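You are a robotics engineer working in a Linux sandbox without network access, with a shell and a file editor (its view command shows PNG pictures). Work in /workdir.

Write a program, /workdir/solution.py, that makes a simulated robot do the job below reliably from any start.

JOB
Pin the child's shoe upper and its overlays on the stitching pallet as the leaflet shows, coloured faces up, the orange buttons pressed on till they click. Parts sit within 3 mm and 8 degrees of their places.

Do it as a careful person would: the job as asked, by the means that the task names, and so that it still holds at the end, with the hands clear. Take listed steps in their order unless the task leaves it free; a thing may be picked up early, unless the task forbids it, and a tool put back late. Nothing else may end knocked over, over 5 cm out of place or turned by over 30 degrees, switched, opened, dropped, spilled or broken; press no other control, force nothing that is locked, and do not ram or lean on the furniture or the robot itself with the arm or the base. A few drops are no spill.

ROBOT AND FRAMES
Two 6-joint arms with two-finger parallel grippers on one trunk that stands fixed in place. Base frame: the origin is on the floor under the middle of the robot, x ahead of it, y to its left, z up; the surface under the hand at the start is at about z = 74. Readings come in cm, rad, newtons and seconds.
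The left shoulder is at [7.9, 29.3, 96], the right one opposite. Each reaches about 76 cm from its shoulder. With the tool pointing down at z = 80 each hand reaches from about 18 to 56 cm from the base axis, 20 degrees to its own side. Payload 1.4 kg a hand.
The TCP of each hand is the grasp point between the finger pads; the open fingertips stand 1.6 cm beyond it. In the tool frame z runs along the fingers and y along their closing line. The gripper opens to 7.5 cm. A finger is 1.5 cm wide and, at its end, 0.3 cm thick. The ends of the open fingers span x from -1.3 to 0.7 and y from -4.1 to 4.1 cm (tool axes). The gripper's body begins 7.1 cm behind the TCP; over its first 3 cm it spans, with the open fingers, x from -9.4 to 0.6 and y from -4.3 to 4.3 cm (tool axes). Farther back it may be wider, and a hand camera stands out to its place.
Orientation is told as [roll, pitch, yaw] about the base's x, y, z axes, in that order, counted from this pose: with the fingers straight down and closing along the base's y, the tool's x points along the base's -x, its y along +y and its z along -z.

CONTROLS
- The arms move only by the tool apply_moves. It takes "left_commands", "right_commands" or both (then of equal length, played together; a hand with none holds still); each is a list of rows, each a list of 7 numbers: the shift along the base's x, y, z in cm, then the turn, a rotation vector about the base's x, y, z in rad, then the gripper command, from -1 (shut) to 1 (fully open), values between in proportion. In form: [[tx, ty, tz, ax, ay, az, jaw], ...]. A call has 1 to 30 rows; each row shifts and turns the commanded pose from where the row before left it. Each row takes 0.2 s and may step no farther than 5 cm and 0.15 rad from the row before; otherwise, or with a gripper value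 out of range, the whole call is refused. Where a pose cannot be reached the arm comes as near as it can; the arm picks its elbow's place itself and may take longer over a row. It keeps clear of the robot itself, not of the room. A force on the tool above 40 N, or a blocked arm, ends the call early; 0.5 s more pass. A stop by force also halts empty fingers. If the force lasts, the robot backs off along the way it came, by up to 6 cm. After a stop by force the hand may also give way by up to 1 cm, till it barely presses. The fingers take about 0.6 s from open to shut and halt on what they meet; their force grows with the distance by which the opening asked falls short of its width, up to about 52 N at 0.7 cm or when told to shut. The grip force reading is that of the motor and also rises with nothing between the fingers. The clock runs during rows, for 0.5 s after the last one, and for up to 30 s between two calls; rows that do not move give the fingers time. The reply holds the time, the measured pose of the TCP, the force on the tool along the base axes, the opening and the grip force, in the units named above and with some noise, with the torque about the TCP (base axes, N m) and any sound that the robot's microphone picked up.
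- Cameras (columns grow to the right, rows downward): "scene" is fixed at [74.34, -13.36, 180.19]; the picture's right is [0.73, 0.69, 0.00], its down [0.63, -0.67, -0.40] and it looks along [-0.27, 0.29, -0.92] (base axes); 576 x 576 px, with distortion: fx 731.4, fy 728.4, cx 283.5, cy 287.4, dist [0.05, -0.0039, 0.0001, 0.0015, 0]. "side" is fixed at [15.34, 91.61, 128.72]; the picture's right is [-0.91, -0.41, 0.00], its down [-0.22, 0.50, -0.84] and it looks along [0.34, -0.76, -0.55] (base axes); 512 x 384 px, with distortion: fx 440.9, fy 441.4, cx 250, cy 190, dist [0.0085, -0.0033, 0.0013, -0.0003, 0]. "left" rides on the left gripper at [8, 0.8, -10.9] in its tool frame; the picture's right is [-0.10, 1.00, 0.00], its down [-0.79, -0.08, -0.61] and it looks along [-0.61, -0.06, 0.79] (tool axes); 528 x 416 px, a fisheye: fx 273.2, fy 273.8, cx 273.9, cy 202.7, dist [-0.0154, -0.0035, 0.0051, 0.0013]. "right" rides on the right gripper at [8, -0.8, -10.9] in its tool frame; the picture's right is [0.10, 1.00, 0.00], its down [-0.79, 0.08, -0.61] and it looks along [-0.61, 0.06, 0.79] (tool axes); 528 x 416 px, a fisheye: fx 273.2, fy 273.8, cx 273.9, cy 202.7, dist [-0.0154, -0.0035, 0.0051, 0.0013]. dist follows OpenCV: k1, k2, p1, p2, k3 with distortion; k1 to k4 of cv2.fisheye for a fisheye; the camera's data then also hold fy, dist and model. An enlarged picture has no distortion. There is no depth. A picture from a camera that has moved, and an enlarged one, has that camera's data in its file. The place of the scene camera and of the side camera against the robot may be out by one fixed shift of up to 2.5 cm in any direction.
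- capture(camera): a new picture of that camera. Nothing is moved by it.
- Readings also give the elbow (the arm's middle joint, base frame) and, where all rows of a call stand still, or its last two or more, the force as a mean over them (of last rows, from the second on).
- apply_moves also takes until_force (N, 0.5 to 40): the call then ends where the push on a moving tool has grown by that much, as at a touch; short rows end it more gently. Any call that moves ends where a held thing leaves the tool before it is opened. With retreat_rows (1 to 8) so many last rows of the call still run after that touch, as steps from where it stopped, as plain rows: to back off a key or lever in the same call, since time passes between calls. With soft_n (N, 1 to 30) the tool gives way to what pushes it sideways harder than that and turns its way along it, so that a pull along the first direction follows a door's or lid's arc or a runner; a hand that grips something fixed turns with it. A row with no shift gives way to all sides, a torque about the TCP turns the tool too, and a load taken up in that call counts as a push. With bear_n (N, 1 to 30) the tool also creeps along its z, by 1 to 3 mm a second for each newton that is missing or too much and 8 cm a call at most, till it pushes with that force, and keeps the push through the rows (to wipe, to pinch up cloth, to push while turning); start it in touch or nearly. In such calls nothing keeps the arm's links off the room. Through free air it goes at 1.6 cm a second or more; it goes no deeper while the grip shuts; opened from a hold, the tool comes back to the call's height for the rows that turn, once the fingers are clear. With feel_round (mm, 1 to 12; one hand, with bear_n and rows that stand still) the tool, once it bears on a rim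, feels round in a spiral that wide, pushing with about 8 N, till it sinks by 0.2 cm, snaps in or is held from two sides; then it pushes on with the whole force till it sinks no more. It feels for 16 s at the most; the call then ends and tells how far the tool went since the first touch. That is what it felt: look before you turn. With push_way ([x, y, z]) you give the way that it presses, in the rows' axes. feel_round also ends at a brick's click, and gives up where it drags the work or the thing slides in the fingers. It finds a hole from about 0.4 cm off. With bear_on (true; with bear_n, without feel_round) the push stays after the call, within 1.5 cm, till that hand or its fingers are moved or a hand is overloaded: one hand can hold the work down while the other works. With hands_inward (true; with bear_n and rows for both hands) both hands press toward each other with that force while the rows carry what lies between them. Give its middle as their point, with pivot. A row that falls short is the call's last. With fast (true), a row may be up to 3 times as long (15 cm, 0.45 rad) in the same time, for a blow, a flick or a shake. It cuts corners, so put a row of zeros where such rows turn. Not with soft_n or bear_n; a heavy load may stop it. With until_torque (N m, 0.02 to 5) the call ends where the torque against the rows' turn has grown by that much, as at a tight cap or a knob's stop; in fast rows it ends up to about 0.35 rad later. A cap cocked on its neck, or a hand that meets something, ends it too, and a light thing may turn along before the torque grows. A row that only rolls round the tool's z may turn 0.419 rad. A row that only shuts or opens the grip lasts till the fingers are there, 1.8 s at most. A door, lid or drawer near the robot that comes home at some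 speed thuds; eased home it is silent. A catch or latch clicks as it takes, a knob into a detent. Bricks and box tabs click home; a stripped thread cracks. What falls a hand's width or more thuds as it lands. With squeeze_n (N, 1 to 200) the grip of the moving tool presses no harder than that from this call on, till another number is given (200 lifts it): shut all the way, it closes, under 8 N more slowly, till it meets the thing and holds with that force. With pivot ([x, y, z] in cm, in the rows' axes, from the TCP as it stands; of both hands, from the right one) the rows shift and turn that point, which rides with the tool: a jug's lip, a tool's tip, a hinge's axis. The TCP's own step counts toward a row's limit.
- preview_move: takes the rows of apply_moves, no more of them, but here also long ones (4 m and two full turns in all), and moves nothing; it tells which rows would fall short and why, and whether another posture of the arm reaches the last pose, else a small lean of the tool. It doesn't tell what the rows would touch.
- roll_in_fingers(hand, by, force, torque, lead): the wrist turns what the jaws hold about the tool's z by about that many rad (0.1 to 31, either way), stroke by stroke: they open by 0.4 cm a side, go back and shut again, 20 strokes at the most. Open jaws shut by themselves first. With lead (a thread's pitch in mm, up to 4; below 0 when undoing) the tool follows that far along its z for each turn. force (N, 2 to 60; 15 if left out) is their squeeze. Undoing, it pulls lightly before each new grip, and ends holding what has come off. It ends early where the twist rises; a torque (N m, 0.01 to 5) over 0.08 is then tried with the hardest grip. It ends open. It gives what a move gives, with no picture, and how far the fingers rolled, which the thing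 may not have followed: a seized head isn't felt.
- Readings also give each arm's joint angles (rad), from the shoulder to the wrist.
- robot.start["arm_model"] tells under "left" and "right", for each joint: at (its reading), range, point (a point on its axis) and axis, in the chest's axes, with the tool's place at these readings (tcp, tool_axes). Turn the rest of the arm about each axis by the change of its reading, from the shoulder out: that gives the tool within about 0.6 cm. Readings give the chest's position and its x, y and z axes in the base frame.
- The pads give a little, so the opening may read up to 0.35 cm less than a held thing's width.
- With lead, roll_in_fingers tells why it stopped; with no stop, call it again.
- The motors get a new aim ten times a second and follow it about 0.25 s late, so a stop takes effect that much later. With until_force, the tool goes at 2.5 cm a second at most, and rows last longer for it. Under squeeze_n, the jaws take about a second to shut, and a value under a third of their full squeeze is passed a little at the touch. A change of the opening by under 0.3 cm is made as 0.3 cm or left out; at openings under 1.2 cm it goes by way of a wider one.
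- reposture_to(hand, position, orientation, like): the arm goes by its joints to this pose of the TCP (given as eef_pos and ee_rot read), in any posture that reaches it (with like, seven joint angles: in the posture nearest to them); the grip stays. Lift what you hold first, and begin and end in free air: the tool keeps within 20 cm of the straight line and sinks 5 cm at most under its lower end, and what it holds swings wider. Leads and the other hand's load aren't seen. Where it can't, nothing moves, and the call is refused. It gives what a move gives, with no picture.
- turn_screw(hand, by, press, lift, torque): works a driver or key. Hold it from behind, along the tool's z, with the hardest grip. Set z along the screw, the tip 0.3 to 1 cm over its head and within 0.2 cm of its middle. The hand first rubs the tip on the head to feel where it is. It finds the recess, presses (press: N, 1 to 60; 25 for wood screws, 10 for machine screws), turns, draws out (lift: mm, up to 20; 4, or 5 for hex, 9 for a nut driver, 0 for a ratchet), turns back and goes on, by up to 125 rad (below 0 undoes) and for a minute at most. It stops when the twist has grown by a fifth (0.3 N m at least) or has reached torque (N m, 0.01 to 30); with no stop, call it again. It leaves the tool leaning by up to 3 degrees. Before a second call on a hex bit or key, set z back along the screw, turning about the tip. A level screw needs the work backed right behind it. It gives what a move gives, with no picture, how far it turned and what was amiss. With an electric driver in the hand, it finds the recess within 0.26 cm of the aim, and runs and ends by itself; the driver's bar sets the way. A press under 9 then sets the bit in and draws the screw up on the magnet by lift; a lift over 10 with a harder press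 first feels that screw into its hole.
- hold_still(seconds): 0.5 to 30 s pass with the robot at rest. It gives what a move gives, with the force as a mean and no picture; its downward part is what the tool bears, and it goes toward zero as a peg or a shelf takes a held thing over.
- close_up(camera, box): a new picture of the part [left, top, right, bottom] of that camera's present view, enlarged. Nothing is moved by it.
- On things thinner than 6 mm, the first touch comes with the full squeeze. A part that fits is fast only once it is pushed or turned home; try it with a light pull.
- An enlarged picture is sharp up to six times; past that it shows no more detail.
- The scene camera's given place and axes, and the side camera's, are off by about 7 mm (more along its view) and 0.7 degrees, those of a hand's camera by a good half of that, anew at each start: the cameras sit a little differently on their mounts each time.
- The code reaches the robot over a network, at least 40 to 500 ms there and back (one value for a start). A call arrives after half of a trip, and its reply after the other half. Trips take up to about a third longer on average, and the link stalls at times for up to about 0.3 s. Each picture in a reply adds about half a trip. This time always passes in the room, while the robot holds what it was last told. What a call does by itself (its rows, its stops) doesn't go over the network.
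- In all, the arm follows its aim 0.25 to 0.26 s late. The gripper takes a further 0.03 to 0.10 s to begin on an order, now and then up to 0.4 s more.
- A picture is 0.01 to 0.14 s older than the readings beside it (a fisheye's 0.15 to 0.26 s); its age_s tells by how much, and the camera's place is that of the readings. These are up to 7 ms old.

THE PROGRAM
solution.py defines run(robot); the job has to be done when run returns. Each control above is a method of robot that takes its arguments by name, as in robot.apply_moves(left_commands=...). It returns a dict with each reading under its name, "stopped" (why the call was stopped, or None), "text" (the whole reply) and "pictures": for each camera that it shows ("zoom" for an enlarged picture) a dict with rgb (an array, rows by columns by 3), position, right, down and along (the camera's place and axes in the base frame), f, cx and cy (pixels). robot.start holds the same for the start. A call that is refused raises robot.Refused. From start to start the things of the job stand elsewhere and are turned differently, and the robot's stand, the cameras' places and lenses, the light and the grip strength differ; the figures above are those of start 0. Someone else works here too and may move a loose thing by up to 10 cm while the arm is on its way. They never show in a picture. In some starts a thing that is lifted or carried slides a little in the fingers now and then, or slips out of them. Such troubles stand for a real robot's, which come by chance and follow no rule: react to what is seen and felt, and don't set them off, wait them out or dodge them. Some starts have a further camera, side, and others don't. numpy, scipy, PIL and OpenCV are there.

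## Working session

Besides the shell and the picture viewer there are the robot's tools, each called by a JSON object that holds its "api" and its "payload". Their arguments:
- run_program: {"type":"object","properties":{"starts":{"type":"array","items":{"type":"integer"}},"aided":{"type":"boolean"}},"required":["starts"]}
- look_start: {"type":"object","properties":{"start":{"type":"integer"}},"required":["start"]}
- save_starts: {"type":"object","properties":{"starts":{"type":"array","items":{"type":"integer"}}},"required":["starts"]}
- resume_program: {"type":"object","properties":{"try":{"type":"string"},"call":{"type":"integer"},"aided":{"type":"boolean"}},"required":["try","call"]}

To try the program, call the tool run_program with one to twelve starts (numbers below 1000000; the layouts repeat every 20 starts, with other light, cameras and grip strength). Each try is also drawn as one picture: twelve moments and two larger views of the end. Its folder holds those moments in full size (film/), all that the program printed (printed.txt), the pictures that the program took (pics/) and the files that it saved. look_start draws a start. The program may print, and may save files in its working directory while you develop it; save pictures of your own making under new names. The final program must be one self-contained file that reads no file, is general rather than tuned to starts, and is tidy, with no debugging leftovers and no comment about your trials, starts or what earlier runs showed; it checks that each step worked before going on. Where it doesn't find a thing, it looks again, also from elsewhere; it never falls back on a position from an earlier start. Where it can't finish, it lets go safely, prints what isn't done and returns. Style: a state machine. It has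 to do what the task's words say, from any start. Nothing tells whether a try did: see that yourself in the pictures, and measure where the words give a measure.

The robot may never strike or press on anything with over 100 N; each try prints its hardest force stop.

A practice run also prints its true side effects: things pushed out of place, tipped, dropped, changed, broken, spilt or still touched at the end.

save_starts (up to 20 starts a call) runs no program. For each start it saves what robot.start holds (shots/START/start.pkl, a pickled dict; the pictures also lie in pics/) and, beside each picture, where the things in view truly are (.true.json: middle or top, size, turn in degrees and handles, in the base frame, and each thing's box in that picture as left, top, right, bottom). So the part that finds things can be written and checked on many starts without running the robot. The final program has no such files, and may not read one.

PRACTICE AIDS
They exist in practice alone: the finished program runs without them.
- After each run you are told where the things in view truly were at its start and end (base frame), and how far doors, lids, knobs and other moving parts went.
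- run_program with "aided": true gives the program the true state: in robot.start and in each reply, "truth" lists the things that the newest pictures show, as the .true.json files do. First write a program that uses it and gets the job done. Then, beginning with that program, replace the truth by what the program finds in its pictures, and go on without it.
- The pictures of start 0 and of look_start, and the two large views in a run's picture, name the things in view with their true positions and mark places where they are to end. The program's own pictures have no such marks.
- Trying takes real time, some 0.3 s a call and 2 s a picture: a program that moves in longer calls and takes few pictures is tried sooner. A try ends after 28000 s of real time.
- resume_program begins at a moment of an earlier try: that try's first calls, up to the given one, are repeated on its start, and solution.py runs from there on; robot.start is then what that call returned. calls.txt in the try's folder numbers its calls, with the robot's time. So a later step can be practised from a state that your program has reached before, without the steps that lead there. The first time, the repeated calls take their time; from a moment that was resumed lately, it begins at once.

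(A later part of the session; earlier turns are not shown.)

```bash
cd /workdir; cat src/job.py
```

```text
# ---------------------------------------------------------------- the job

TABLE = 74.0
BENCH, BENCH_SPAN = (47.0, 10.0), (28.0, 50.0)
TOP = {VAMP: 2.1, TOE_CAP: 1.85, EYESTAY: 1.85, PANEL: 1.85, BUTTON: 1.33}
LYING = [0.7, 0.7, 0.7, 0.035, 0.035, 0.1]
ASKEW = [0.7, 0.7, 0.7, 0.25, 0.25, 0.25]
FROM_AFAR = [0.5, 0.5, 0.3, 0.01, 0.01, 0.1]
NUDGES = [(0.0, 0.0), (0.0, 0.0), (-0.14, 0.0), (0.14, 0.0), (0.0, 0.13), (0.0, -0.13)]
ROUNDS, HARDEST_PRESS = 28, 31.0


class Job:
    """A state machine: each state is a method that does one step, checks it and returns the next state."""

    def __init__(self, robot):
        self.robot = robot
        self.scene = Camera(robot, "scene")
        self.hands = [Hand(robot, side) for side in ("left", "right")]
        self.parked = set()
        self.todo = [(kind, seat) for kind, seats in STAGES for seat in seats]
        self.pinned = []
        self.pallet = self.hand = self.held = None

    def run(self, state):
        while state:
            say(state.__name__)
            try:
                state = state()
            except (Blocked, self.robot.Refused) as reason:
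                print(f"{state.__name__} was stopped: {reason}")
                say("STOPPED", reason)
                state = self.after_stop(state)

    def after_stop(self, state):
        if state in (self.finish, self.let_go):
            return None if state == self.finish else self.survey
        if not self.holding or state == self.set_down:
            return self.failed(self.let_go)
        if self.kind is BUTTON and self.hand.clicked and state != self.release:
            return self.release
        return self.set_down if state in (self.put_back, self.lay) else self.put_back

    def failed(self, state):
        """Makes the present hold less attractive for the next plan."""
        if self.hold:
            self.hold.cost += 1.0
        return state

    def tired(self):
        """Counts a round of work on the present part; tells whether there have been too many."""
        self.rounds += 1
        return self.rounds > ROUNDS

    @property
    def holding(self):
        return self.held is not None and self.hand.gap > 1.0

    @property
    def kind(self):
        return self.todo[0][0]

    @property
    def seats(self):
        return [seat for kind, seat in self.todo if kind is self.kind]

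    def park(self, hand):
        if hand not in self.parked:
            heading = math.copysign(1.45, hand.chain.base[1])
            spot = hand.chain.base + 27 * np.array([math.cos(heading), math.sin(heading), 0])
            hand.travel(pose(tool_turn(0.6 * heading, 0), (*spot[:2], TABLE + 23)), TABLE + 14, 4.5)
            self.parked.add(hand)

    def use(self, hand):
        for other in self.hands:
            if other is not hand:
                self.park(other)
        self.parked.discard(hand)
        self.hand = hand

    # ---- finding things

    def recognise(self, eye, wide, fit):
        """Checks a level fit of the present part in an enlarged picture, against tilted ones if it is poor."""
        marks, guess = self.kind.marks, fit.guess
        views = eye.sharpen(wide, fit, self.kind)
        if fit.share() < 0.8:
            level = [fit, Fit(views, marks, guess, fit.slack, 0.15)]
            starts = [guess @ pose(turn(r), p) for r in [(0, 0, 0), (0.25, 0, 0), (-0.25, 0, 0), (0, 0.25, 0), (0, -0.25, 0)]
                      for p in [(0, 0, 0), (0.8, 0, 0), (-0.8, 0, 0), (0, 0.8, 0), (0, -0.8, 0)]]
            tilted = sorted((Fit([wide], marks, T, ASKEW, 0.8) for T in starts), key=Fit.share)[-5:]
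            for rival in tilted:
                rival.refine(views, marks, 0.25)
            say("  rivals", np.array([f.share() for f in level + tilted]))
            fit = max(level + tilted, key=lambda f: f.share() + 0.08 * (f in level))
        return fit, views

    def spot(self, eye, wide, middle, span, wanted, shunned=()):
        """The places of parts of the present kind, not yet pinned, that a picture shows and an enlarged one confirms."""
        kind = self.kind
        tops = {TOP[kind]} if eye is self.scene else {kind.thick, max(TOP[kind], kind.thick + 1.4)}
        slack = FROM_AFAR if eye is self.scene else LYING
        tried = [self.pallet @ seat for done, seat in self.pinned if done is kind] + list(shunned)
        fits = [Fit([wide], kind.marks, inverse(eye.camera) @ T, slack, 0.7) for top in tops
                for T in search(wide, eye.camera, kind, (*middle, TABLE + top), span, wanted + len(tried) + 2)]
        places = []
        for fit in sorted(fits, key=Fit.share, reverse=True):
            if len(places) < wanted and fit.share() > 0.2 and not any(kind.covers(T, eye.camera @ fit.pose) for T in tried):
                fit = self.recognise(eye, wide, fit)[0]
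                place = eye.camera @ fit.pose
                say(" spot", kind.name, place[:3, 3], "%.0f" % np.degrees(yaw_of(place)), "tilt %.0f" % np.degrees(tilt_of(place)), "%.2f" % fit.share(), fit=fit)
                if fit.share() > 0.6 and not any(kind.covers(T, place) for T in tried):
                    places.append(self.on_bench(place) if eye is self.scene else place)
                tried.append(place)
        return places

    def on_bench(self, place):
        """A place seen from afar, moved along the line of sight to a height at which the part can lie."""
        sight = (place - self.scene.camera)[:3, 3]
        height = np.clip(place[2, 3], TABLE + self.kind.thick, TABLE + TOP[self.kind] + 0.8)
        return levelled(shifted(place, sight * (height - place[2, 3]) / sight[2]))

    def survey_pallet(self, wide):
        """Finds the pallet in the scene picture and lays the frame of the work by it."""
        slack = [1.0, 1.0, 2.0, 0.02, 0.02, 0.05]
        fit = max((Fit([wide], PALLET.marks, inverse(wide.place) @ T, slack, 1.0)
                   for T in search(wide, wide.place, PALLET, (*BENCH, TABLE + 1), BENCH_SPAN, 3)), key=Fit.share, default=None)
        if not fit:
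            return False
        views = self.scene.sharpen(wide, fit, PALLET)
        sight = unit(fit.pose[:3, 3])
        fit = max((Fit(views, PALLET.marks, shifted(fit.pose, k * sight), slack, 0.2) for k in (0, -1, 1, -2, 2)), key=Fit.share)
        seen = fit.pose
        say(" scene pallet", (wide.place @ seen)[:3, 3], "%.2f" % fit.share(), fit=fit)
        if fit.share() < 0.5:
            return False
        if self.pallet is None:
            lines = [Fit(views[1:], [PRINTED_LINE], T, [0.2, 0.2, 0.2, 0.005, 0.005, 0.01], 0.3) for T in PALLET.alike(seen)]
            say(" lines", [round(f.share(), 2) for f in lines])
            seen = max(lines, key=Fit.share).guess
        else:
            seen = PALLET.nearest_alike(seen, inverse(wide.place) @ self.pallet)
        self.pallet = flat_pose(*(wide.place @ seen)[:2, 3], TABLE + 1, yaw_of(wide.place @ seen))
        self.scene.camera = self.pallet @ inverse(seen)
        return True

    def see_pallet(self, views):
        """Measures the pallet with the working hand's camera; tells whether it was seen."""
        hand = self.hand
        marks = [PALLET.edge, PIN_TIPS, PINNED_VAMP if self.pinned else PRINTED_LINE]
        fit = measure_pallet(hand, views, self.pallet, marks)
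        if fit:
            hand.anchor(fit.pose, self.pallet)
            self.pallet = hand.camera @ fit.pose
        return fit is not None

    def track(self, guess):
        """The present part near a guess, in the camera's frame, or None; and the pictures."""
        hand, kind = self.hand, self.kind
        wide, guess = hand.look(), inverse(hand.camera) @ guess
        fit, views = self.recognise(hand, wide, Fit([wide], kind.marks, guess, LYING, 0.5))
        say(" part", (hand.camera @ fit.pose)[:3, 3], "tilt", np.degrees((hand.camera @ fit.pose)[:2, 2]).round(1), "moved", hand.camera[:3, :3] @ (fit.pose - guess)[:3, 3], [fit.agreeing([m]) for m in kind.marks], fit=fit)
        if fit.share() < 0.5:
            return None, views
        seen = kind.nearest_alike(fit.pose, guess)
        for view in views:
            for rim in kind.rims:
                view.hide(carry(seen, rim), 0.08)
        return seen, views

    def see_held(self):
        """Measures how the part sits in the fingers; gives the pictures, or None if it is not seen there."""
        hand = self.hand
        seen, views = self.track(hand.tool @ self.held) if self.holding else (None, None)
        if seen is None:
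            return None
        self.held = hand.mount @ seen
        return views

    def overhang(self):
        """How far the finger tips reach below the held part."""
        return -self.kind.thick - self.hold.tips(inverse(self.held))[:, 2].min()

    def offsets(self, place):
        """How far each hole is beside its pin, and how high above the pin's tip."""
        holes = carry(inverse(self.pallet) @ place, self.kind.holes)
        miss = (holes - carry(self.target, self.kind.holes))[:, :2]
        say(" miss", miss[np.argmax(np.linalg.norm(miss, axis=1))], "mean", miss.mean(axis=0), "z", holes[:, 2].min().round(2), holes[:, 2].max().round(2))
        return miss, holes[:, 2] - PIN_HEIGHT

    def lies_on_seat(self):
        """Looks whether the present part lies flat on a seat, and ticks that seat off."""
        seen, views = self.track(self.place)
        if seen is None or not self.see_pallet(views):
            return False
        self.place = self.hand.camera @ seen
        local = inverse(self.pallet) @ self.place
        for seat in self.seats:
            off = carry(local, self.kind.holes) - carry(self.kind.nearest_alike(seat, local), self.kind.holes)
            say(" seat", off.mean(axis=0), "%.2f %.2f" % (np.linalg.norm(off[:, :2], axis=1).max(), off[:, 2].max()))
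            if np.linalg.norm(off[:, :2], axis=1).max() < 0.3 and off[:, 2].max() < 0.45:
                self.tick_off(seat)
                return True
        return False

    def tick_off(self, seat):
        say("PINNED", self.kind.name)
        self.pinned.append((self.kind, seat))
        self.todo = [step for step in self.todo if step[1] is not seat]

    def over_pins(self, height, nudge=(0.0, 0.0)):
        """The tool pose that has the held part's holes this far above the pins' tips."""
        kind, tool = self.kind, inverse(self.held)
        seat = self.pallet @ shifted(self.target, (*nudge, PIN_HEIGHT + kind.thick + height - self.target[2, 3]))
        if kind is BUTTON:
            seat = kind.nearest_alike(seat, seat @ self.hold.tool @ self.held)
        if self.hand.room(seat @ self.tilt @ tool) < 0.6:
            self.tilt = self.hold.tilts(seat[None], tool)[0][0]
        return seat @ self.tilt @ tool

    def in_sight(self, along, across):
        """A shift on the pallet, given along and across the camera's line of sight."""
        x, y = unit((inverse(self.pallet) @ self.hand.tool - inverse(self.pallet) @ self.hand.camera)[:2, 3])
        return np.array([along * x - across * y, along * y + across * x])

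    # ---- states: looking and planning

    def begin_part(self):
        if not self.todo:
            return self.finish
        self.holds, self.hold = holds_of(self.hands, self.kind), None
        self.rounds, self.missed, self.deeper = 0, [], 0.0
        return self.survey

    def survey(self):
        if self.tired():
            return self.finish
        for hand in self.hands:
            self.park(hand)
        wide = self.scene.look()
        if not self.survey_pallet(wide):
            return self.survey
        border = carry(self.pallet, at_height(spread(1.13 * PALLET.outline, 1.0)[0], 0))
        self.table = BareTable(wide, self.scene.camera, TABLE, border)
        self.places = self.spot(self.scene, wide, BENCH, BENCH_SPAN, len(self.seats), self.missed)
        if not all(hand.anchored for hand in self.hands):
            return self.study
        return self.plan if self.places else self.scan

    def look_from(self, hand, heading, radius, height, lean=0.1):
        self.use(hand)
        hand.jaw = 1.0
        spot = hand.chain.base + radius * np.array([math.cos(heading), math.sin(heading), 0])
        hand.travel(pose(tool_turn(heading, lean), (*spot[:2], TABLE + height)), TABLE + 14, 4.5)
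        if not hand.calibrated:
            hand.calibrate(hand.look())
            say(" mount", hand.calibrated, hand.mount[:3, 3])
        return hand.look()

    def study(self):
        """Each hand measures its camera's mount on its fingers, and its readings on the pallet."""
        for hand in reversed(self.hands):
            if not hand.anchored:
                x, y = (self.pallet[:3, 3] - hand.chain.base)[:2]
                lean = np.interp(math.hypot(x, y), [48, 70], [0.1, 0.5])
                radius = min(math.hypot(x, y), 48) + 16 * lean - 2 - self.rounds % 8
                wide = self.look_from(hand, math.atan2(y, x), radius, 12 + 10 * lean, lean)
                close = hand.zoom(wide, carry(inverse(hand.camera) @ self.pallet, PALLET.rims[0]))
                if not (hand.calibrated and self.see_pallet([wide, close])):
                    return self.survey
                say(" bias", hand.bias, np.degrees(turn_vector(hand.level)))
        return self.plan if self.places else self.scan

    def scan(self):
        """Looks for the next part with the hands' cameras."""
        for hand in self.hands:
            for heading, radius in itertools.product((0.0, -0.5, 0.5), (44, 26)):
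                wide = self.look_from(hand, heading * np.sign(hand.chain.base[1]), radius, 15)
                self.places = self.spot(hand, wide, carry(hand.tool, (0, 0, 15))[:2], 15, len(self.seats), self.missed)
                if self.places:
                    return self.plan
        self.missed = []
        self.rounds += ROUNDS // 4
        return self.survey

    def resting_spots(self):
        """Where the present part can be put down for a new grip, and what each hold costs there."""
        kind = self.kind
        if kind is VAMP:
            place = self.places[0]
            return np.array([turned_about(place, place[:3, 3], (0, 0, angle)) for angle in np.arange(0.3, 6.1, 0.15)]), 0.0
        spots = self.table.spots(kind, TABLE + kind.thick, self.pallet[:2, 3] * [1, 0.5] - [8, 0], 24)
        clear = np.array([self.table.room(carry_all(spots, hold.fingers)) > 0.4 for hold in self.holds])
        return spots, np.where(clear, 1.5 / np.clip(self.table.room(carry_all(spots, kind.rims[0])), 0.25, 2.0), NEVER)

    def plan(self):
        if self.tired():
            return self.finish
        task = self.kind, self.holds, self.places, self.seats, self.pallet
        move = cheapest_move(*task)
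        if move.cost > REGRIP + 4:
            move = cheapest_move(*task, *self.resting_spots())
        say(" move", self.kind.name, move.hold.hand.name, "lean", move.hold.lean, "width", move.hold.width, "cost %.1f" % move.cost, move.place[:2, 3], "->", move.goal[:2, 3], move.seat is not None)
        if move.cost >= NEVER:
            print(f"The {self.kind.name} or its place is out of reach.")
            return self.finish
        _, self.place, self.hold, self.goal, self.seat = move
        self.target = inverse(self.pallet) @ self.goal
        return self.reach

    # ---- states: taking a part

    def reach(self):
        hand, kind = self.hold.hand, self.kind
        self.use(hand)
        hand.jaw = 1.0
        hand.travel(hand.eased(raised(self.place @ self.hold.tool, HOVER)), TABLE + 11, 4.5)
        found = self.spot(hand, hand.look(), self.place[:2, 3], 3.0, 1)
        if not found:
            self.missed.append(self.place)
            hand.anchored = False
            return self.failed(self.survey)
        planned, self.place = self.place, kind.nearest_alike(found[0], self.place)
        if kind is not BUTTON and PALLET.covers(self.pallet, self.place) and self.lies_on_seat():
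            return self.begin_part
        before, now = self.hold.crowding(np.array([planned, self.place]), self.pallet)
        if now > before or hand.room(hand.eased(self.place @ self.hold.tool)) < 0.1:
            self.places = [self.place]
            return self.plan
        return self.straddle

    def straddle(self):
        """Brings the open fingers down on both sides of the part."""
        hand, hold = self.hand, self.hold
        hand.jaw = min(1.0, 2 * (hold.width + 1.5) / OPEN - 1)
        for step in range(5):
            hand.go(raised(hand.eased(self.place @ hold.tool), hold.dip + 0.7))
            lying = self.kind is BUTTON or tilt_of(self.place) < 0.07
            seen, _ = self.track(levelled(self.place) if lying else self.place)
            if seen is None:
                break
            self.place = hand.camera @ seen
            off = hold.tips(hand.tool) - hold.tips(self.place @ hold.tool)
            say("  off", off.mean(axis=0), off[1] - off[0])
            if np.linalg.norm(off[:, :2], axis=1).max() < 0.25 + 0.05 * step and np.ptp(off[:, 2]) < 0.1 + 0.05 * step:
                hand.sink(off[:, 2].mean() + self.deeper, pushes=2)
                say(" at grip", (hold.tips(hand.tool) - hold.tips(self.place @ hold.tool)).mean(axis=0), hand.force)
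                return self.pinch
        return self.failed(self.let_go)

    def pinch(self):
        """Shuts the fingers and checks the grip before the part is lifted."""
        hand = self.hand
        self.held, hand.clicked = inverse(hand.tool) @ self.place, False
        hand.open_to(0, squeeze=20)
        say(" gap", hand.gap, "width", self.hold.width)
        if not self.see_held() or abs(hand.gap - self.hold.width) > 0.45:
            self.deeper = min(self.deeper + 0.12, 0.3)
            return self.failed(self.let_go)
        say(" overhang %.2f" % self.overhang())
        if self.seat is not None and self.overhang() > self.hold.overhang:
            self.deeper = max(self.deeper - 0.15, -0.3)
            return self.let_go
        return self.lift

    def lift(self):
        self.hand.rise(2.0)
        self.attempt, self.tilt = 0, np.eye(4)
        if not self.see_held() and not self.holding:
            return self.failed(self.let_go)
        return self.lay if self.seat is None else self.bring

    def put_back(self):
        """Gives up this grip: the part goes onto the table or, failing that, back where it came from."""
        self.hand.rise(2.0)
        self.goal = self.place
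        if self.kind is not VAMP:
            spots, awkward = self.resting_spots()
            costs = self.hold.strain(spots) + awkward[self.holds.index(self.hold)]
            if np.min(costs, initial=NEVER) < NEVER:
                self.goal = spots[np.argmin(costs)]
        return self.failed(self.lay)

    def lay(self):
        """Carries the part to where it is to be put down and taken anew."""
        hand = self.hand
        hand.travel(hand.eased(raised(self.goal @ inverse(self.held), 3.0)), hand.tool[2, 3] + 1.0, 2.5)
        views = self.see_held()
        if views:
            self.see_pallet(views)
        if self.holding:
            hand.go(hand.eased(raised(self.goal @ inverse(self.held), 1.0)))
        return self.set_down

    def set_down(self):
        if self.holding:
            self.hand.sink((self.hand.tool @ self.held - self.goal)[2, 3] + 0.2)
        say(" laid", (self.hand.tool @ self.held - self.goal)[:3, 3], self.hand.force)
        return self.let_go

    def let_go(self):
        """Opens the fingers where they are and lifts them clear."""
        if self.held is not None:
            self.held = None
            self.hand.open_to(max(self.hand.gap + 1.0, self.hold.width + 0.8))
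        if self.hand:
            self.hand.rise(3.0)
        return self.survey

    # ---- states: pinning it

    def bring(self):
        goal = self.over_pins(2.0)
        self.hand.travel(goal, max(goal[2, 3] + 0.8, self.hand.tool[2, 3]), 2.5)
        return self.align

    def align(self):
        """Steers the holes over the pins by the hand's camera."""
        hand, nudge, blind = self.hand, self.in_sight(*NUDGES[self.attempt]), 0
        for step in range(10):
            views = self.see_held()
            if not self.holding:
                return self.let_go
            if not (views and self.see_pallet(views)):
                blind += 1
                if blind > 3:
                    break
                hand.go(self.over_pins(1.0 + 0.7 * blind, self.in_sight(*[(1.5, 0.0), (-1.0, 2.0), (-1.0, -2.0)][blind - 1])))
                continue
            miss, heights = self.offsets(hand.tool @ self.held)
            if np.linalg.norm(miss - nudge, axis=1).max() < 0.075 + 0.01 * step and heights.min() < 0.55:
                return self.lower
            close = heights.min() < 1.4
            goal = self.over_pins(0.25 + np.ptp(heights) / 2 if close else 0.8, nudge)
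            if hand.room(goal) < 0.0 or self.overhang() > self.hold.overhang + 0.1:
                break
            if close and apart(goal, hand.tool) < 2.0:
                hand.steer(goal, carry(self.held, self.kind.holes), 0.055)
            else:
                hand.travel(goal, goal[2, 3] + 2.0, 2.5)
        return self.put_back

    def lower(self):
        hand = self.hand
        hand.sink(self.offsets(hand.tool @ self.held)[1].mean() + 0.55)
        say(" force", hand.force)
        if self.kind is BUTTON and hand.clicked:
            return self.release
        views = self.see_held()
        if not self.holding:
            return self.release
        if views:
            self.see_pallet(views)
        miss, heights = self.offsets(hand.tool @ self.held)
        if heights.max() < -0.17 and np.linalg.norm(miss, axis=1).max() < (0.45 if heights.max() < -0.35 else 0.25):
            return self.press if self.kind is BUTTON else self.release
        return self.lift_off

    def lift_off(self):
        self.hand.rise(1.3)
        self.attempt += 1
        return self.align if self.attempt < len(NUDGES) else self.put_back

    def press(self):
        """Pushes the button on, a little harder each time, till it is heard to click."""
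        hand = self.hand
        hand.open_to(0, squeeze=200)
        pushed = 0.0
        while not hand.clicked and pushed < 7.0 and np.linalg.norm(hand.force) < HARDEST_PRESS and self.holding:
            hand.swing(-0.7, 0.35)
            pushed += 0.7
            say(" pressed", pushed, hand.tool[:3, 3], hand.force, hand.clicked)
        hand.swing(pushed, 0.7)
        say(" eased", hand.tool[:3, 3], hand.force)
        return self.release if hand.clicked or not self.holding else self.check_press

    def check_press(self):
        """A button that has not clicked is home only if it is seen to have got there."""
        views = self.see_held()
        if views and self.see_pallet(views):
            miss, heights = self.offsets(self.hand.tool @ self.held)
            self.hand.clicked = np.linalg.norm(miss) < 0.3 and heights[0] < LAYER - PIN_HEIGHT + 0.1
        return self.release if self.hand.clicked else self.lift_off

    def release(self):
        """Lets the part slide down its pins and checks that it lies on its seat."""
        hand = self.hand
        self.held, self.place = None, self.pallet @ self.target
        hand.open_to(self.hold.width + 0.8)
        hand.rise(3.0)
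        if self.kind is BUTTON and hand.clicked:
            self.tick_off(self.seat)
        elif self.kind is BUTTON or not self.lies_on_seat():
            return self.failed(self.survey)
        return self.begin_part

    def finish(self):
        for kind, _ in self.todo:
            print(f"Not done: the {kind.name} is not pinned.")
        for hand in self.hands:
            self.park(hand)


def run(robot):
    job = Job(robot)
    job.run(job.begin_part)
```

```bash
cd /workdir; cat src/hand.py src/plan.py src/dev.py
```

```text
# ---------------------------------------------------------------- one arm with its gripper and camera

OPEN = 7.5
FINGER_CORNER = np.array([0.65, 0.0, 1.6])
FINGER_FACE = pose(np.array([[0.0, 0, 1], [1, 0, 0], [0, 1, 0]]), (0.65, 0, 0))
RUN_UP = np.array([0.012, 0.034, 0.034, -0.055, 0.012, 0.016])
SWING = np.array([0, 1, 0, -1, 0, 0])
BULK, BULK_RADII = np.array([(8.0, 0, -10.9), (0, 0, -9.0), (-9.4, 0, -9.0)]), np.array([2.9, 6.3, 6.3])
TRUNK_FRONT, TRUNK_SIDE = 15.7, 46.0


def finger_marks(gap):
    marks = []
    for line, step in (([(1.38, -2.7), (0.843, -1.38)], 0.1), ([(0.75, -1.1), (0.323, 1.4)], 0.1),
                       ([(0.2, 1.6), (0.08, 1.6)], 0.03)):
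        line = np.array(line) + [gap / 2, 0]
        marks += [Edge(side, 0, 0, dark, step, 0.08, closed=False) for side in (line, (line * [-1, 1])[::-1])]
    return marks


def gripper_solids(gap):
    """The gripper's body and convex slices of both fingers, as corners in the tool's frame."""
    z = np.array([1.6, 0.2, -1.2, -2.7, -4.2, -5.7, -7.2])
    outer = gap / 2 + np.interp(-z, [-1.6, 1.2, 2.7, 7.2], [0.3, 0.77, 1.38, 3.5])
    far = -0.55 - 0.9 * (1.6 - z)
    cuts = np.array([[(0.65, o, h), (0.65, gap / 2, h), (f, gap / 2, h)] for h, o, f in zip(z, outer, far)])
    body = np.array(list(itertools.product((0.6, -9.4), (-5.2, 5.2), (-6.0, -10.0))))
    return [body] + [np.vstack(cuts[k:k + 2]) * [1, side, 1] for k in range(len(z) - 1) for side in (-1, 1)]


class Blocked(Exception):
    """A move was stopped or fell short."""


class Hand(Camera):
    """Moves are given as true tool poses; the readings' tilt and shift and the joints' friction are allowed for."""

    def __init__(self, robot, side):
        super().__init__(robot, side)
        self.chain = Chain(robot.start["arm_model"][side], np.array(robot.start["chest position"]))
        self.clicked = False
        self.note(robot.start)
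        self.aim, self.jaw, self.lags = self.read, 1.0, [np.zeros(6)]
        self.level, self.bias = np.eye(3), np.zeros(3)
        self.mount = inverse(self.read) @ View(robot.start["pictures"][side]).place
        self.calibrated = self.anchored = False

    def note(self, reply):
        self.read = pose(Rotation.from_euler("xyz", reply[self.name + "_ee_rot"]).as_matrix() @ TOOL_DOWN,
                         reply[self.name + "_eef_pos"])
        self.gap, self.force = reply[self.name + "_finger_gap"], reply[self.name + "_force"]
        self.clicked |= any(sound in str(reply.get("heard")) for sound in ("snap", "click"))

    @property
    def tool(self):
        return pose(self.level @ self.read[:3, :3], self.read[:3, 3] - self.bias)

    @property
    def camera(self):
        return self.tool @ self.mount

    def as_read(self, T):
        T = T.copy()
        T[..., :3, :3] = self.level.T @ T[..., :3, :3]
        T[..., :3, 3] += self.bias
        return T

    def joints(self, T):
        return self.chain.solve(T)[0]

    def room(self, T):
        return self.chain.margin(self.as_read(T))

    def clearance(self, tools):
        """For each low tool pose, how far the hand and its camera stay from the trunk."""
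        x, y, _ = np.moveaxis(carry_all(self.as_read(tools), BULK), -1, 0)
        return (np.maximum(x - TRUNK_FRONT, np.abs(y) - TRUNK_SIDE) - BULK_RADII).min(axis=-1)

    # ---- moving

    def play(self, poses, **options):
        """Takes the commanded pose through `poses`, a row each; tells whether all were within reach."""
        rows = [[*map(float, b[:3, 3] - a[:3, 3]), *map(float, turn_vector(b[:3, :3] @ a[:3, :3].T)), self.jaw]
                for a, b in zip([self.aim] + poses, poses)]
        for first in range(0, len(rows), 30):
            reply = self.robot.apply_moves(**{self.name + "_commands": rows[first:first + 30]}, **options)
            self.note(reply)
            if reply["stopped"] or "out of reach" in reply["text"]:
                say("SHORT", [l for l in reply["text"].split("\n") if "out of reach" in l])
                self.aim = self.read
                if reply["stopped"] or np.linalg.norm((poses[-1] - self.read)[:3, 3]) > 2.0:
                    raise Blocked(reply["stopped"] or "the pose is out of reach")
                return False
        self.aim = poses[-1]
        return True

    def settle(self):
        """Waits till the arm has stopped swaying."""
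        for _ in range(5):
            before = self.read
            self.note(self.robot.hold_still(seconds=0.5))
            if np.linalg.norm((self.read - before)[:3, 3]) < 0.03:
                return

    def between(self, a, b, pace):
        """Poses from a to b that swing with the joints, at a steadily changing height."""
        qa, qb = self.joints(a), self.joints(b)
        length = np.linalg.norm(b[:3, 3] - a[:3, 3])
        for count in itertools.count(max(1, math.ceil(length / pace))):
            poses = [self.chain.tool(qa + (qb - qa) * k / count) for k in range(1, count)] + [b]
            for k, T in enumerate(poses[:-1], 1):
                T[2, 3] = a[2, 3] + (b[2, 3] - a[2, 3]) * k / count
            steps = [inverse(p) @ q for p, q in zip([a] + poses, poses)]
            if all(np.linalg.norm(s[:3, 3]) < 4.8 and np.linalg.norm(turn_vector(s[:3, :3])) < 0.14 for s in steps):
                return poses

    def through(self, stops, pace):
        return [T for a, b in zip([self.aim] + stops, stops) for T in self.between(a, b, pace)]

    def go(self, goal, via=(), pace=3.5):
        """A move through free air. It ends with the same short run-up every time, so that each joint
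        stops on the same side of its friction and of its play, and notes how far the joints then trail."""
        again = np.linalg.norm((goal - self.tool)[:3, 3]) < 2.0
        end = self.joints(self.as_read(goal)) + np.mean(self.lags, axis=0)
        run_up = [self.chain.tool(end - self.chain.signs * RUN_UP * part) for part in (1, 1, 0.65, 0.35, 0.15, 0.04, 0)]
        reached = self.play(self.through([self.as_read(T) for T in via] + run_up[:1], pace) + run_up[1:])
        self.settle()
        if reached:
            self.lags = (self.lags[-3:] if again else []) + [end - self.joints(self.read)]

    def steer(self, goal, points, within):
        """Repeats a move till the readings put these points of the tool's frame where the goal has them."""
        for again in range(5):
            self.go(goal)
            off = carry(self.tool, points) - carry(goal, points)
            say("  steer", off.mean(axis=0), "%.2f" % np.linalg.norm(off[:, :2], axis=1).max())
            if np.linalg.norm(off[:, :2], axis=1).max() < within * (1 + 0.2 * again) and np.abs(off[:, 2]).max() < 0.25:
                return

    def swing(self, height, pace):
        """Shifts the commanded pose up or down with the elbow at rest, so that its friction plays no part."""
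        q, way = self.joints(self.aim), self.chain.signs * SWING
        rate = (self.chain.tool(q + 0.01 * way) - self.chain.tool(q))[2, 3] / 0.01
        self.play(self.through([self.chain.tool(q + way * height / rate)], pace))
        self.settle()

    def sink(self, depth, pushes=1):
        """Goes on down from where `go` ended, into touch if need be."""
        goal = self.read[2, 3] - depth
        for _ in range(pushes):
            if self.read[2, 3] > goal + 0.15:
                self.swing(goal - self.read[2, 3], 0.25)

    def rise(self, height):
        goal = self.read[2, 3] + height
        for _ in range(3):
            if self.read[2, 3] < goal - 0.3:
                self.swing(goal + 0.5 - min(self.read[2, 3], self.aim[2, 3]), 0.8)

    def travel(self, goal, height, pace=3.5):
        """Up to `height`, across, and down to the goal."""
        here = self.tool
        far = apart(goal, here) > 2 or np.linalg.norm(turn_vector(goal[:3, :3] @ here[:3, :3].T)) > 0.3
        self.go(goal, [self.eased(raised(T, height - T[2, 3]), most=0.3) for T in (here, goal) if far and T[2, 3] < height - 0.5], pace)

    def eased(self, T, most=0.08):
        """The pose, leant outwards by no more than `most` radians if the arm falls short of it."""
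        axis = unit(np.cross(T[:3, 3] - self.chain.base, UP))
        options = [turned_about(T, T[:3, 3], axis * angle) for angle in np.arange(0, most + 0.001, 0.005)]
        return options[np.argmax(np.minimum(self.room(np.array(options)), 0.35))]

    def open_to(self, gap, squeeze=None):
        self.jaw = float(np.clip(2 * gap / OPEN - 1, -1, 1))
        self.play([self.aim], **({"squeeze_n": squeeze} if squeeze else {}))

    # ---- looking

    def view(self, reply):
        view = super().view(reply)
        view.bare = view.copy()
        for corners in gripper_solids(self.gap):
            view.hide_solid(carry(inverse(self.mount), corners), 0.06 if self.calibrated else 0.5)
        return view

    def calibrate(self, wide):
        """Finds how the camera sits on the hand from the outline of the open fingers."""
        marks, guess = finger_marks(self.gap), inverse(self.mount) @ FINGER_FACE
        slack = [1.0, 1.0, 1.0, 0.002, 0.002, 0.002]
        fit = max((Fit([wide.bare], marks, guess @ pose(p=shift), slack, 0.7)
                   for shift in itertools.product((-0.8, 0, 0.8), (-0.8, 0.8), (-0.8, 0.8))), key=Fit.share)
        close = self.zoom(wide, carry(fit.pose, np.vstack([m.points for m in marks])))
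        fit.refine([wide.bare, close.bare], marks, 0.1)
        if fit.share() > 0.8:
            self.mount, self.calibrated = FINGER_FACE @ inverse(fit.pose), True

    def anchor(self, seen, place):
        """Corrects the readings by a level thing at a known place, which the camera sees at the pose `seen`.

        A large difference in plan is taken to mean that the thing has been moved.
        """
        self.level = turn(np.cross((self.camera @ seen)[:3, 2], UP)) @ self.level
        twist = yaw_of(place @ inverse(self.camera @ seen))
        if not self.anchored and abs(twist) < 0.15:
            self.level = turn([0, 0, twist]) @ self.level
        off = (self.camera @ seen - place)[:3, 3]
        unmoved = np.linalg.norm(off[:2]) < 2.5 if self.anchored else np.linalg.norm((self.bias + off)[:2]) < 6.5
        self.bias = self.bias + off * (1 if unmoved else UP)
        self.anchored = True


# ---------------------------------------------------------------- choosing an arm, a grip and a way to the seat

def seat_between(first, second, z, turned=0.0):
    along = PINS[second] - PINS[first]
    return flat_pose(*(PINS[first] + along / 2), z, math.atan2(along[1], along[0]) + turned)


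LAYER = VAMP.thick + PANEL.thick
STAGES = [(VAMP, [flat_pose(0, 0, VAMP.thick, 0)]),
          (TOE_CAP, [flat_pose(*PINS[0], LAYER, 0)]),
          (EYESTAY, [seat_between(3, 5, LAYER), seat_between(4, 6, LAYER)]),
          (PANEL, [seat_between(7, 9, LAYER, -math.pi / 2), seat_between(8, 10, LAYER, -math.pi / 2)]),
          (BUTTON, [flat_pose(*PINS[k], LAYER + BUTTON.thick, 0) for k in (0, 9, 10)])]
LEANS = {0: 0.0, 10: 0.1, 20: 0.4, 28: 1.0, 36: 2.5, 41: 6.0, 46: 14.0}
TILT_ANGLES = np.repeat(np.arange(0, 0.41, 0.02), 24)[23:]
TILTS = np.array([pose(turn([angle * math.cos(k * math.pi / 12), angle * math.sin(k * math.pi / 12), 0]))
                  for k, angle in enumerate(TILT_ANGLES)])
HOVER, REGRIP, NEVER = 6.0, 5.0, 1000.0


class Hold:
    """One way for one hand to pinch a kind of thing; `tool` is the tool's pose in the thing's frame.

    The finger tips go `dip` below the thing's top, and must not stand out below it by more than `overhang`.
    """

    def __init__(self, hand, kind, grip, flip, lean):
        middle, heading, self.width, cost = grip
        self.hand, self.kind, self.lean, self.cost = hand, kind, lean, cost + LEANS[lean]
        self.dip, self.overhang = {VAMP: (0.56, 0.95), BUTTON: (0.9, -0.1)}.get(kind, (0.4, 0.7))
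        yaw = math.radians(heading - 90 + 180 * flip)
        R = tool_turn(yaw, math.radians(lean))
        ahead = np.interp(lean, [0, 10, 20, 30, 40], [0.75, 0.7, 0.65, 0.55, 0.4] if kind is BUTTON else [0.7, 0.65, 0.45, 0.25, 0.1])
        grip = flat_pose(*middle, -self.dip, yaw)
        self.tool = pose(R, carry(grip, (-ahead, 0, 0)) - R @ FINGER_CORNER)
        self.fingers = carry(grip, [(x - ahead, side * (self.width / 2 + 0.8), 0) for x in (0, 0.7, 1.4) for side in (-1, 1)])

    def tips(self, tool):
        return carry(tool, FINGER_CORNER + np.outer([-0.5, 0.5], [0, self.width, 0]))

    def tilts(self, seats, tool):
        """For each seat, the least tilt of the held thing that brings it well within reach, and the tilt's angle.

        Only tilts are tried with which the holes get onto the pins before anything else touches down.
        """
        kind = self.kind
        low = np.vstack([kind.rims[1][::3], self.tips(tool) - 0.1 * UP])
        drop = carry_all(TILTS, kind.holes)[..., 2].max(axis=1) - carry_all(TILTS, low)[..., 2].min(axis=1)
        allowed = TILT_ANGLES < 0.05 if kind is BUTTON else (drop < self.overhang) | (TILT_ANGLES == 0)
        middle = kind.holes.mean(axis=0)
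        tilts, angles = pose(p=middle) @ TILTS[allowed] @ pose(p=-middle), TILT_ANGLES[allowed]
        best = np.argmax(np.minimum(self.hand.room(seats[:, None] @ tilts @ tool), 1.0) - 3.0 * angles, axis=1)
        return tilts[best], angles[best]

    def strain(self, places):
        """For each place of the thing, a cost that grows as the arm nears its limits."""
        tools = places @ self.tool
        room = np.minimum(self.hand.room(tools), self.hand.room(raised(tools, HOVER)) + 0.3)
        return np.where((room > 0.4) & (self.hand.clearance(tools) > 1.0), 4 / np.maximum(room, 0.4), NEVER)

    def pinning(self, seats, pallet):
        """For each seat, the cost of putting the thing on it."""
        tilts, angles = self.tilts(raised(seats, 1.0), self.tool)
        return self.cost + 1.5 * (self.strain(raised(seats, 1.0) @ tilts) + self.crowding(seats, pallet) + 15 * angles)

    def crowding(self, places, pallet):
        """For each place, a cost for fingers that come down on a pin or on the pallet's edge."""
        local = inverse(pallet) @ places
        fingers = carry_all(local, self.fingers)[..., :2]
        half = PALLET.outline.max()
        pin = np.linalg.norm(fingers[:, :, None] - PINS, axis=-1).min(axis=(1, 2)) < 0.9
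        edge = (np.abs(local[:, :2, 3]).max(axis=1) > half) & (np.abs(fingers).max(axis=2).min(axis=1) < half + 0.4)
        return 8.0 * (pin | edge)


def holds_of(hands, kind):
    return [Hold(hand, kind, grip, flip, lean) for hand in hands for grip in kind.grips for flip in (0, 1) for lean in LEANS]


Move = collections.namedtuple("Move", "cost place hold goal seat")


def cheapest_move(kind, holds, places, seats, pallet, spots=(), awkward=0.0):
    """The next move of one of the things at `places`: onto a seat or, where a new grip is needed, to one of the spots.

    `awkward` has a further cost for each hold at each spot.
    """
    own = np.array([hold.cost for hold in holds])
    take = np.array([hold.cost + hold.strain(np.array(places)) + hold.crowding(np.array(places), pallet) for hold in holds])
    rest = np.array([hold.strain(spots) for hold in holds]) + awkward if len(spots) else np.full((len(holds), 1), NEVER)
    moves = {}
    for j, seat in enumerate(seats):
        goals = np.array(kind.alike(pallet @ seat))
        pin = np.array([hold.pinning(goals, pallet) for hold in holds])
        onward = pin.min(axis=1)
        for _ in range(2):
            put = rest + REGRIP + ((own + onward)[:, None] + rest).min(axis=0)
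            onward = np.minimum(onward, put.min(axis=1))
        for i, place in enumerate(places):
            h = np.argmin(take[:, i] + onward)
            goal, to = (goals[np.argmin(pin[h])], seat) if pin[h].min() <= put[h].min() else (spots[np.argmin(put[h])], None)
            moves[i, j] = Move(min(take[h, i] + onward[h], NEVER), place, holds[h], goal, to)
    pairings = ([moves[pair] for pair in enumerate(order)] for order in itertools.permutations(range(len(seats)), len(places)))
    return min(min(pairings, key=lambda pairing: sum(move.cost for move in pairing)), key=lambda move: move.cost)


import pickle, time, traceback, io, zlib, base64
np.set_printoptions(precision=2, suppress=True, linewidth=200)
DEV = {"log": [], "t": 0.0, "lines": [], "hook": None, "states": [], "job": None, "base": 0, "resume": None, "until": None}
KINDS = [PALLET, VAMP, TOE_CAP, EYESTAY, PANEL, BUTTON]
class _P(pickle.Pickler):
    def persistent_id(s, o):
        if isinstance(o, Kind): return KINDS.index(o)
        if isinstance(o, Recorder): return "robot"
    def reducer_override(s, o):
        if type(o) in (Job, Hand, Camera, Chain, Hold, BareTable): return (_make, (type(o).__name__,), o.__dict__)
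        if o is _make: return (eval, ("__import__('builtins')._dev_make",))
        return NotImplemented
def _make(name): return object.__new__(globals()[name])
import builtins; builtins._dev_make = _make
def dump_job(job):
    j = copy.copy(job)
    f = io.BytesIO(); _P(f).dump(j); return zlib.compress(f.getvalue())
def load_job(b, robot):
    u = pickle.Unpickler(io.BytesIO(zlib.decompress(b))); u.persistent_load = lambda k: robot if k == "robot" else KINDS[k]
    j = u.load()
    for h in j.hands:
        if h.name + "_ee_rot" in robot.start: h.note(robot.start)
    return j
class Done(BaseException): pass
def say(*a, fit=None):
    line = "%3d %5.1f " % (DEV["base"] + len(DEV["log"]), DEV["t"]) + " ".join(str(x) for x in a)
    DEV["lines"].append(line)
    if len(a) == 1 and DEV["job"] and hasattr(Job, str(a[0])):
        try: DEV["states"].append((DEV["base"] + len(DEV["log"]), a[0], dump_job(DEV["job"])))
        except Exception as e: DEV["lines"].append("nodump %r" % e)
    if DEV["hook"]: DEV["hook"](line, fit)
    if DEV["until"] and DEV["until"](line): raise Done()
class Recorder:
    def __init__(s, robot):
        s._r = robot; s.Refused = robot.Refused; s.start = robot.start
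        DEV["start"] = s._pack(robot.start)
    def _pack(s, r):
        r = dict(r)
        r["pictures"] = {k: dict(p, rgb=cv2.imencode(".jpg", p["rgb"][..., ::-1], [cv2.IMWRITE_JPEG_QUALITY, 97, cv2.IMWRITE_JPEG_SAMPLING_FACTOR, cv2.IMWRITE_JPEG_SAMPLING_FACTOR_444])[1]) for k, p in r.get("pictures", {}).items()}
        return r
    def __getattr__(s, name):
        def call(**k):
            r = getattr(s._r, name)(**k)
            DEV["t"] = r.get("t", DEV["t"]); DEV["log"].append((name, k, s._pack(r)))
            return r
        return call
def run(robot):
    try:
        rec = Recorder(robot)
        if DEV["resume"]:
            DEV["base"], state, blob = DEV["resume"]
            job = DEV["job"] = load_job(base64.b64decode(blob), rec)
            job.run(getattr(job, state))
        else:
            job = DEV["job"] = Job(rec)
            job.run(job.begin_part)
    except Done:
        pass
    except Exception:
        traceback.print_exc(); say(traceback.format_exc(), "")
    finally:
        pickle.dump((DEV["start"], DEV["log"]), open("rec.pkl", "wb"))
        pickle.dump(DEV["states"], open("states.pkl", "wb"))
        open("trace.txt", "w").write("\n".join(DEV["lines"]) + "\n")
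```

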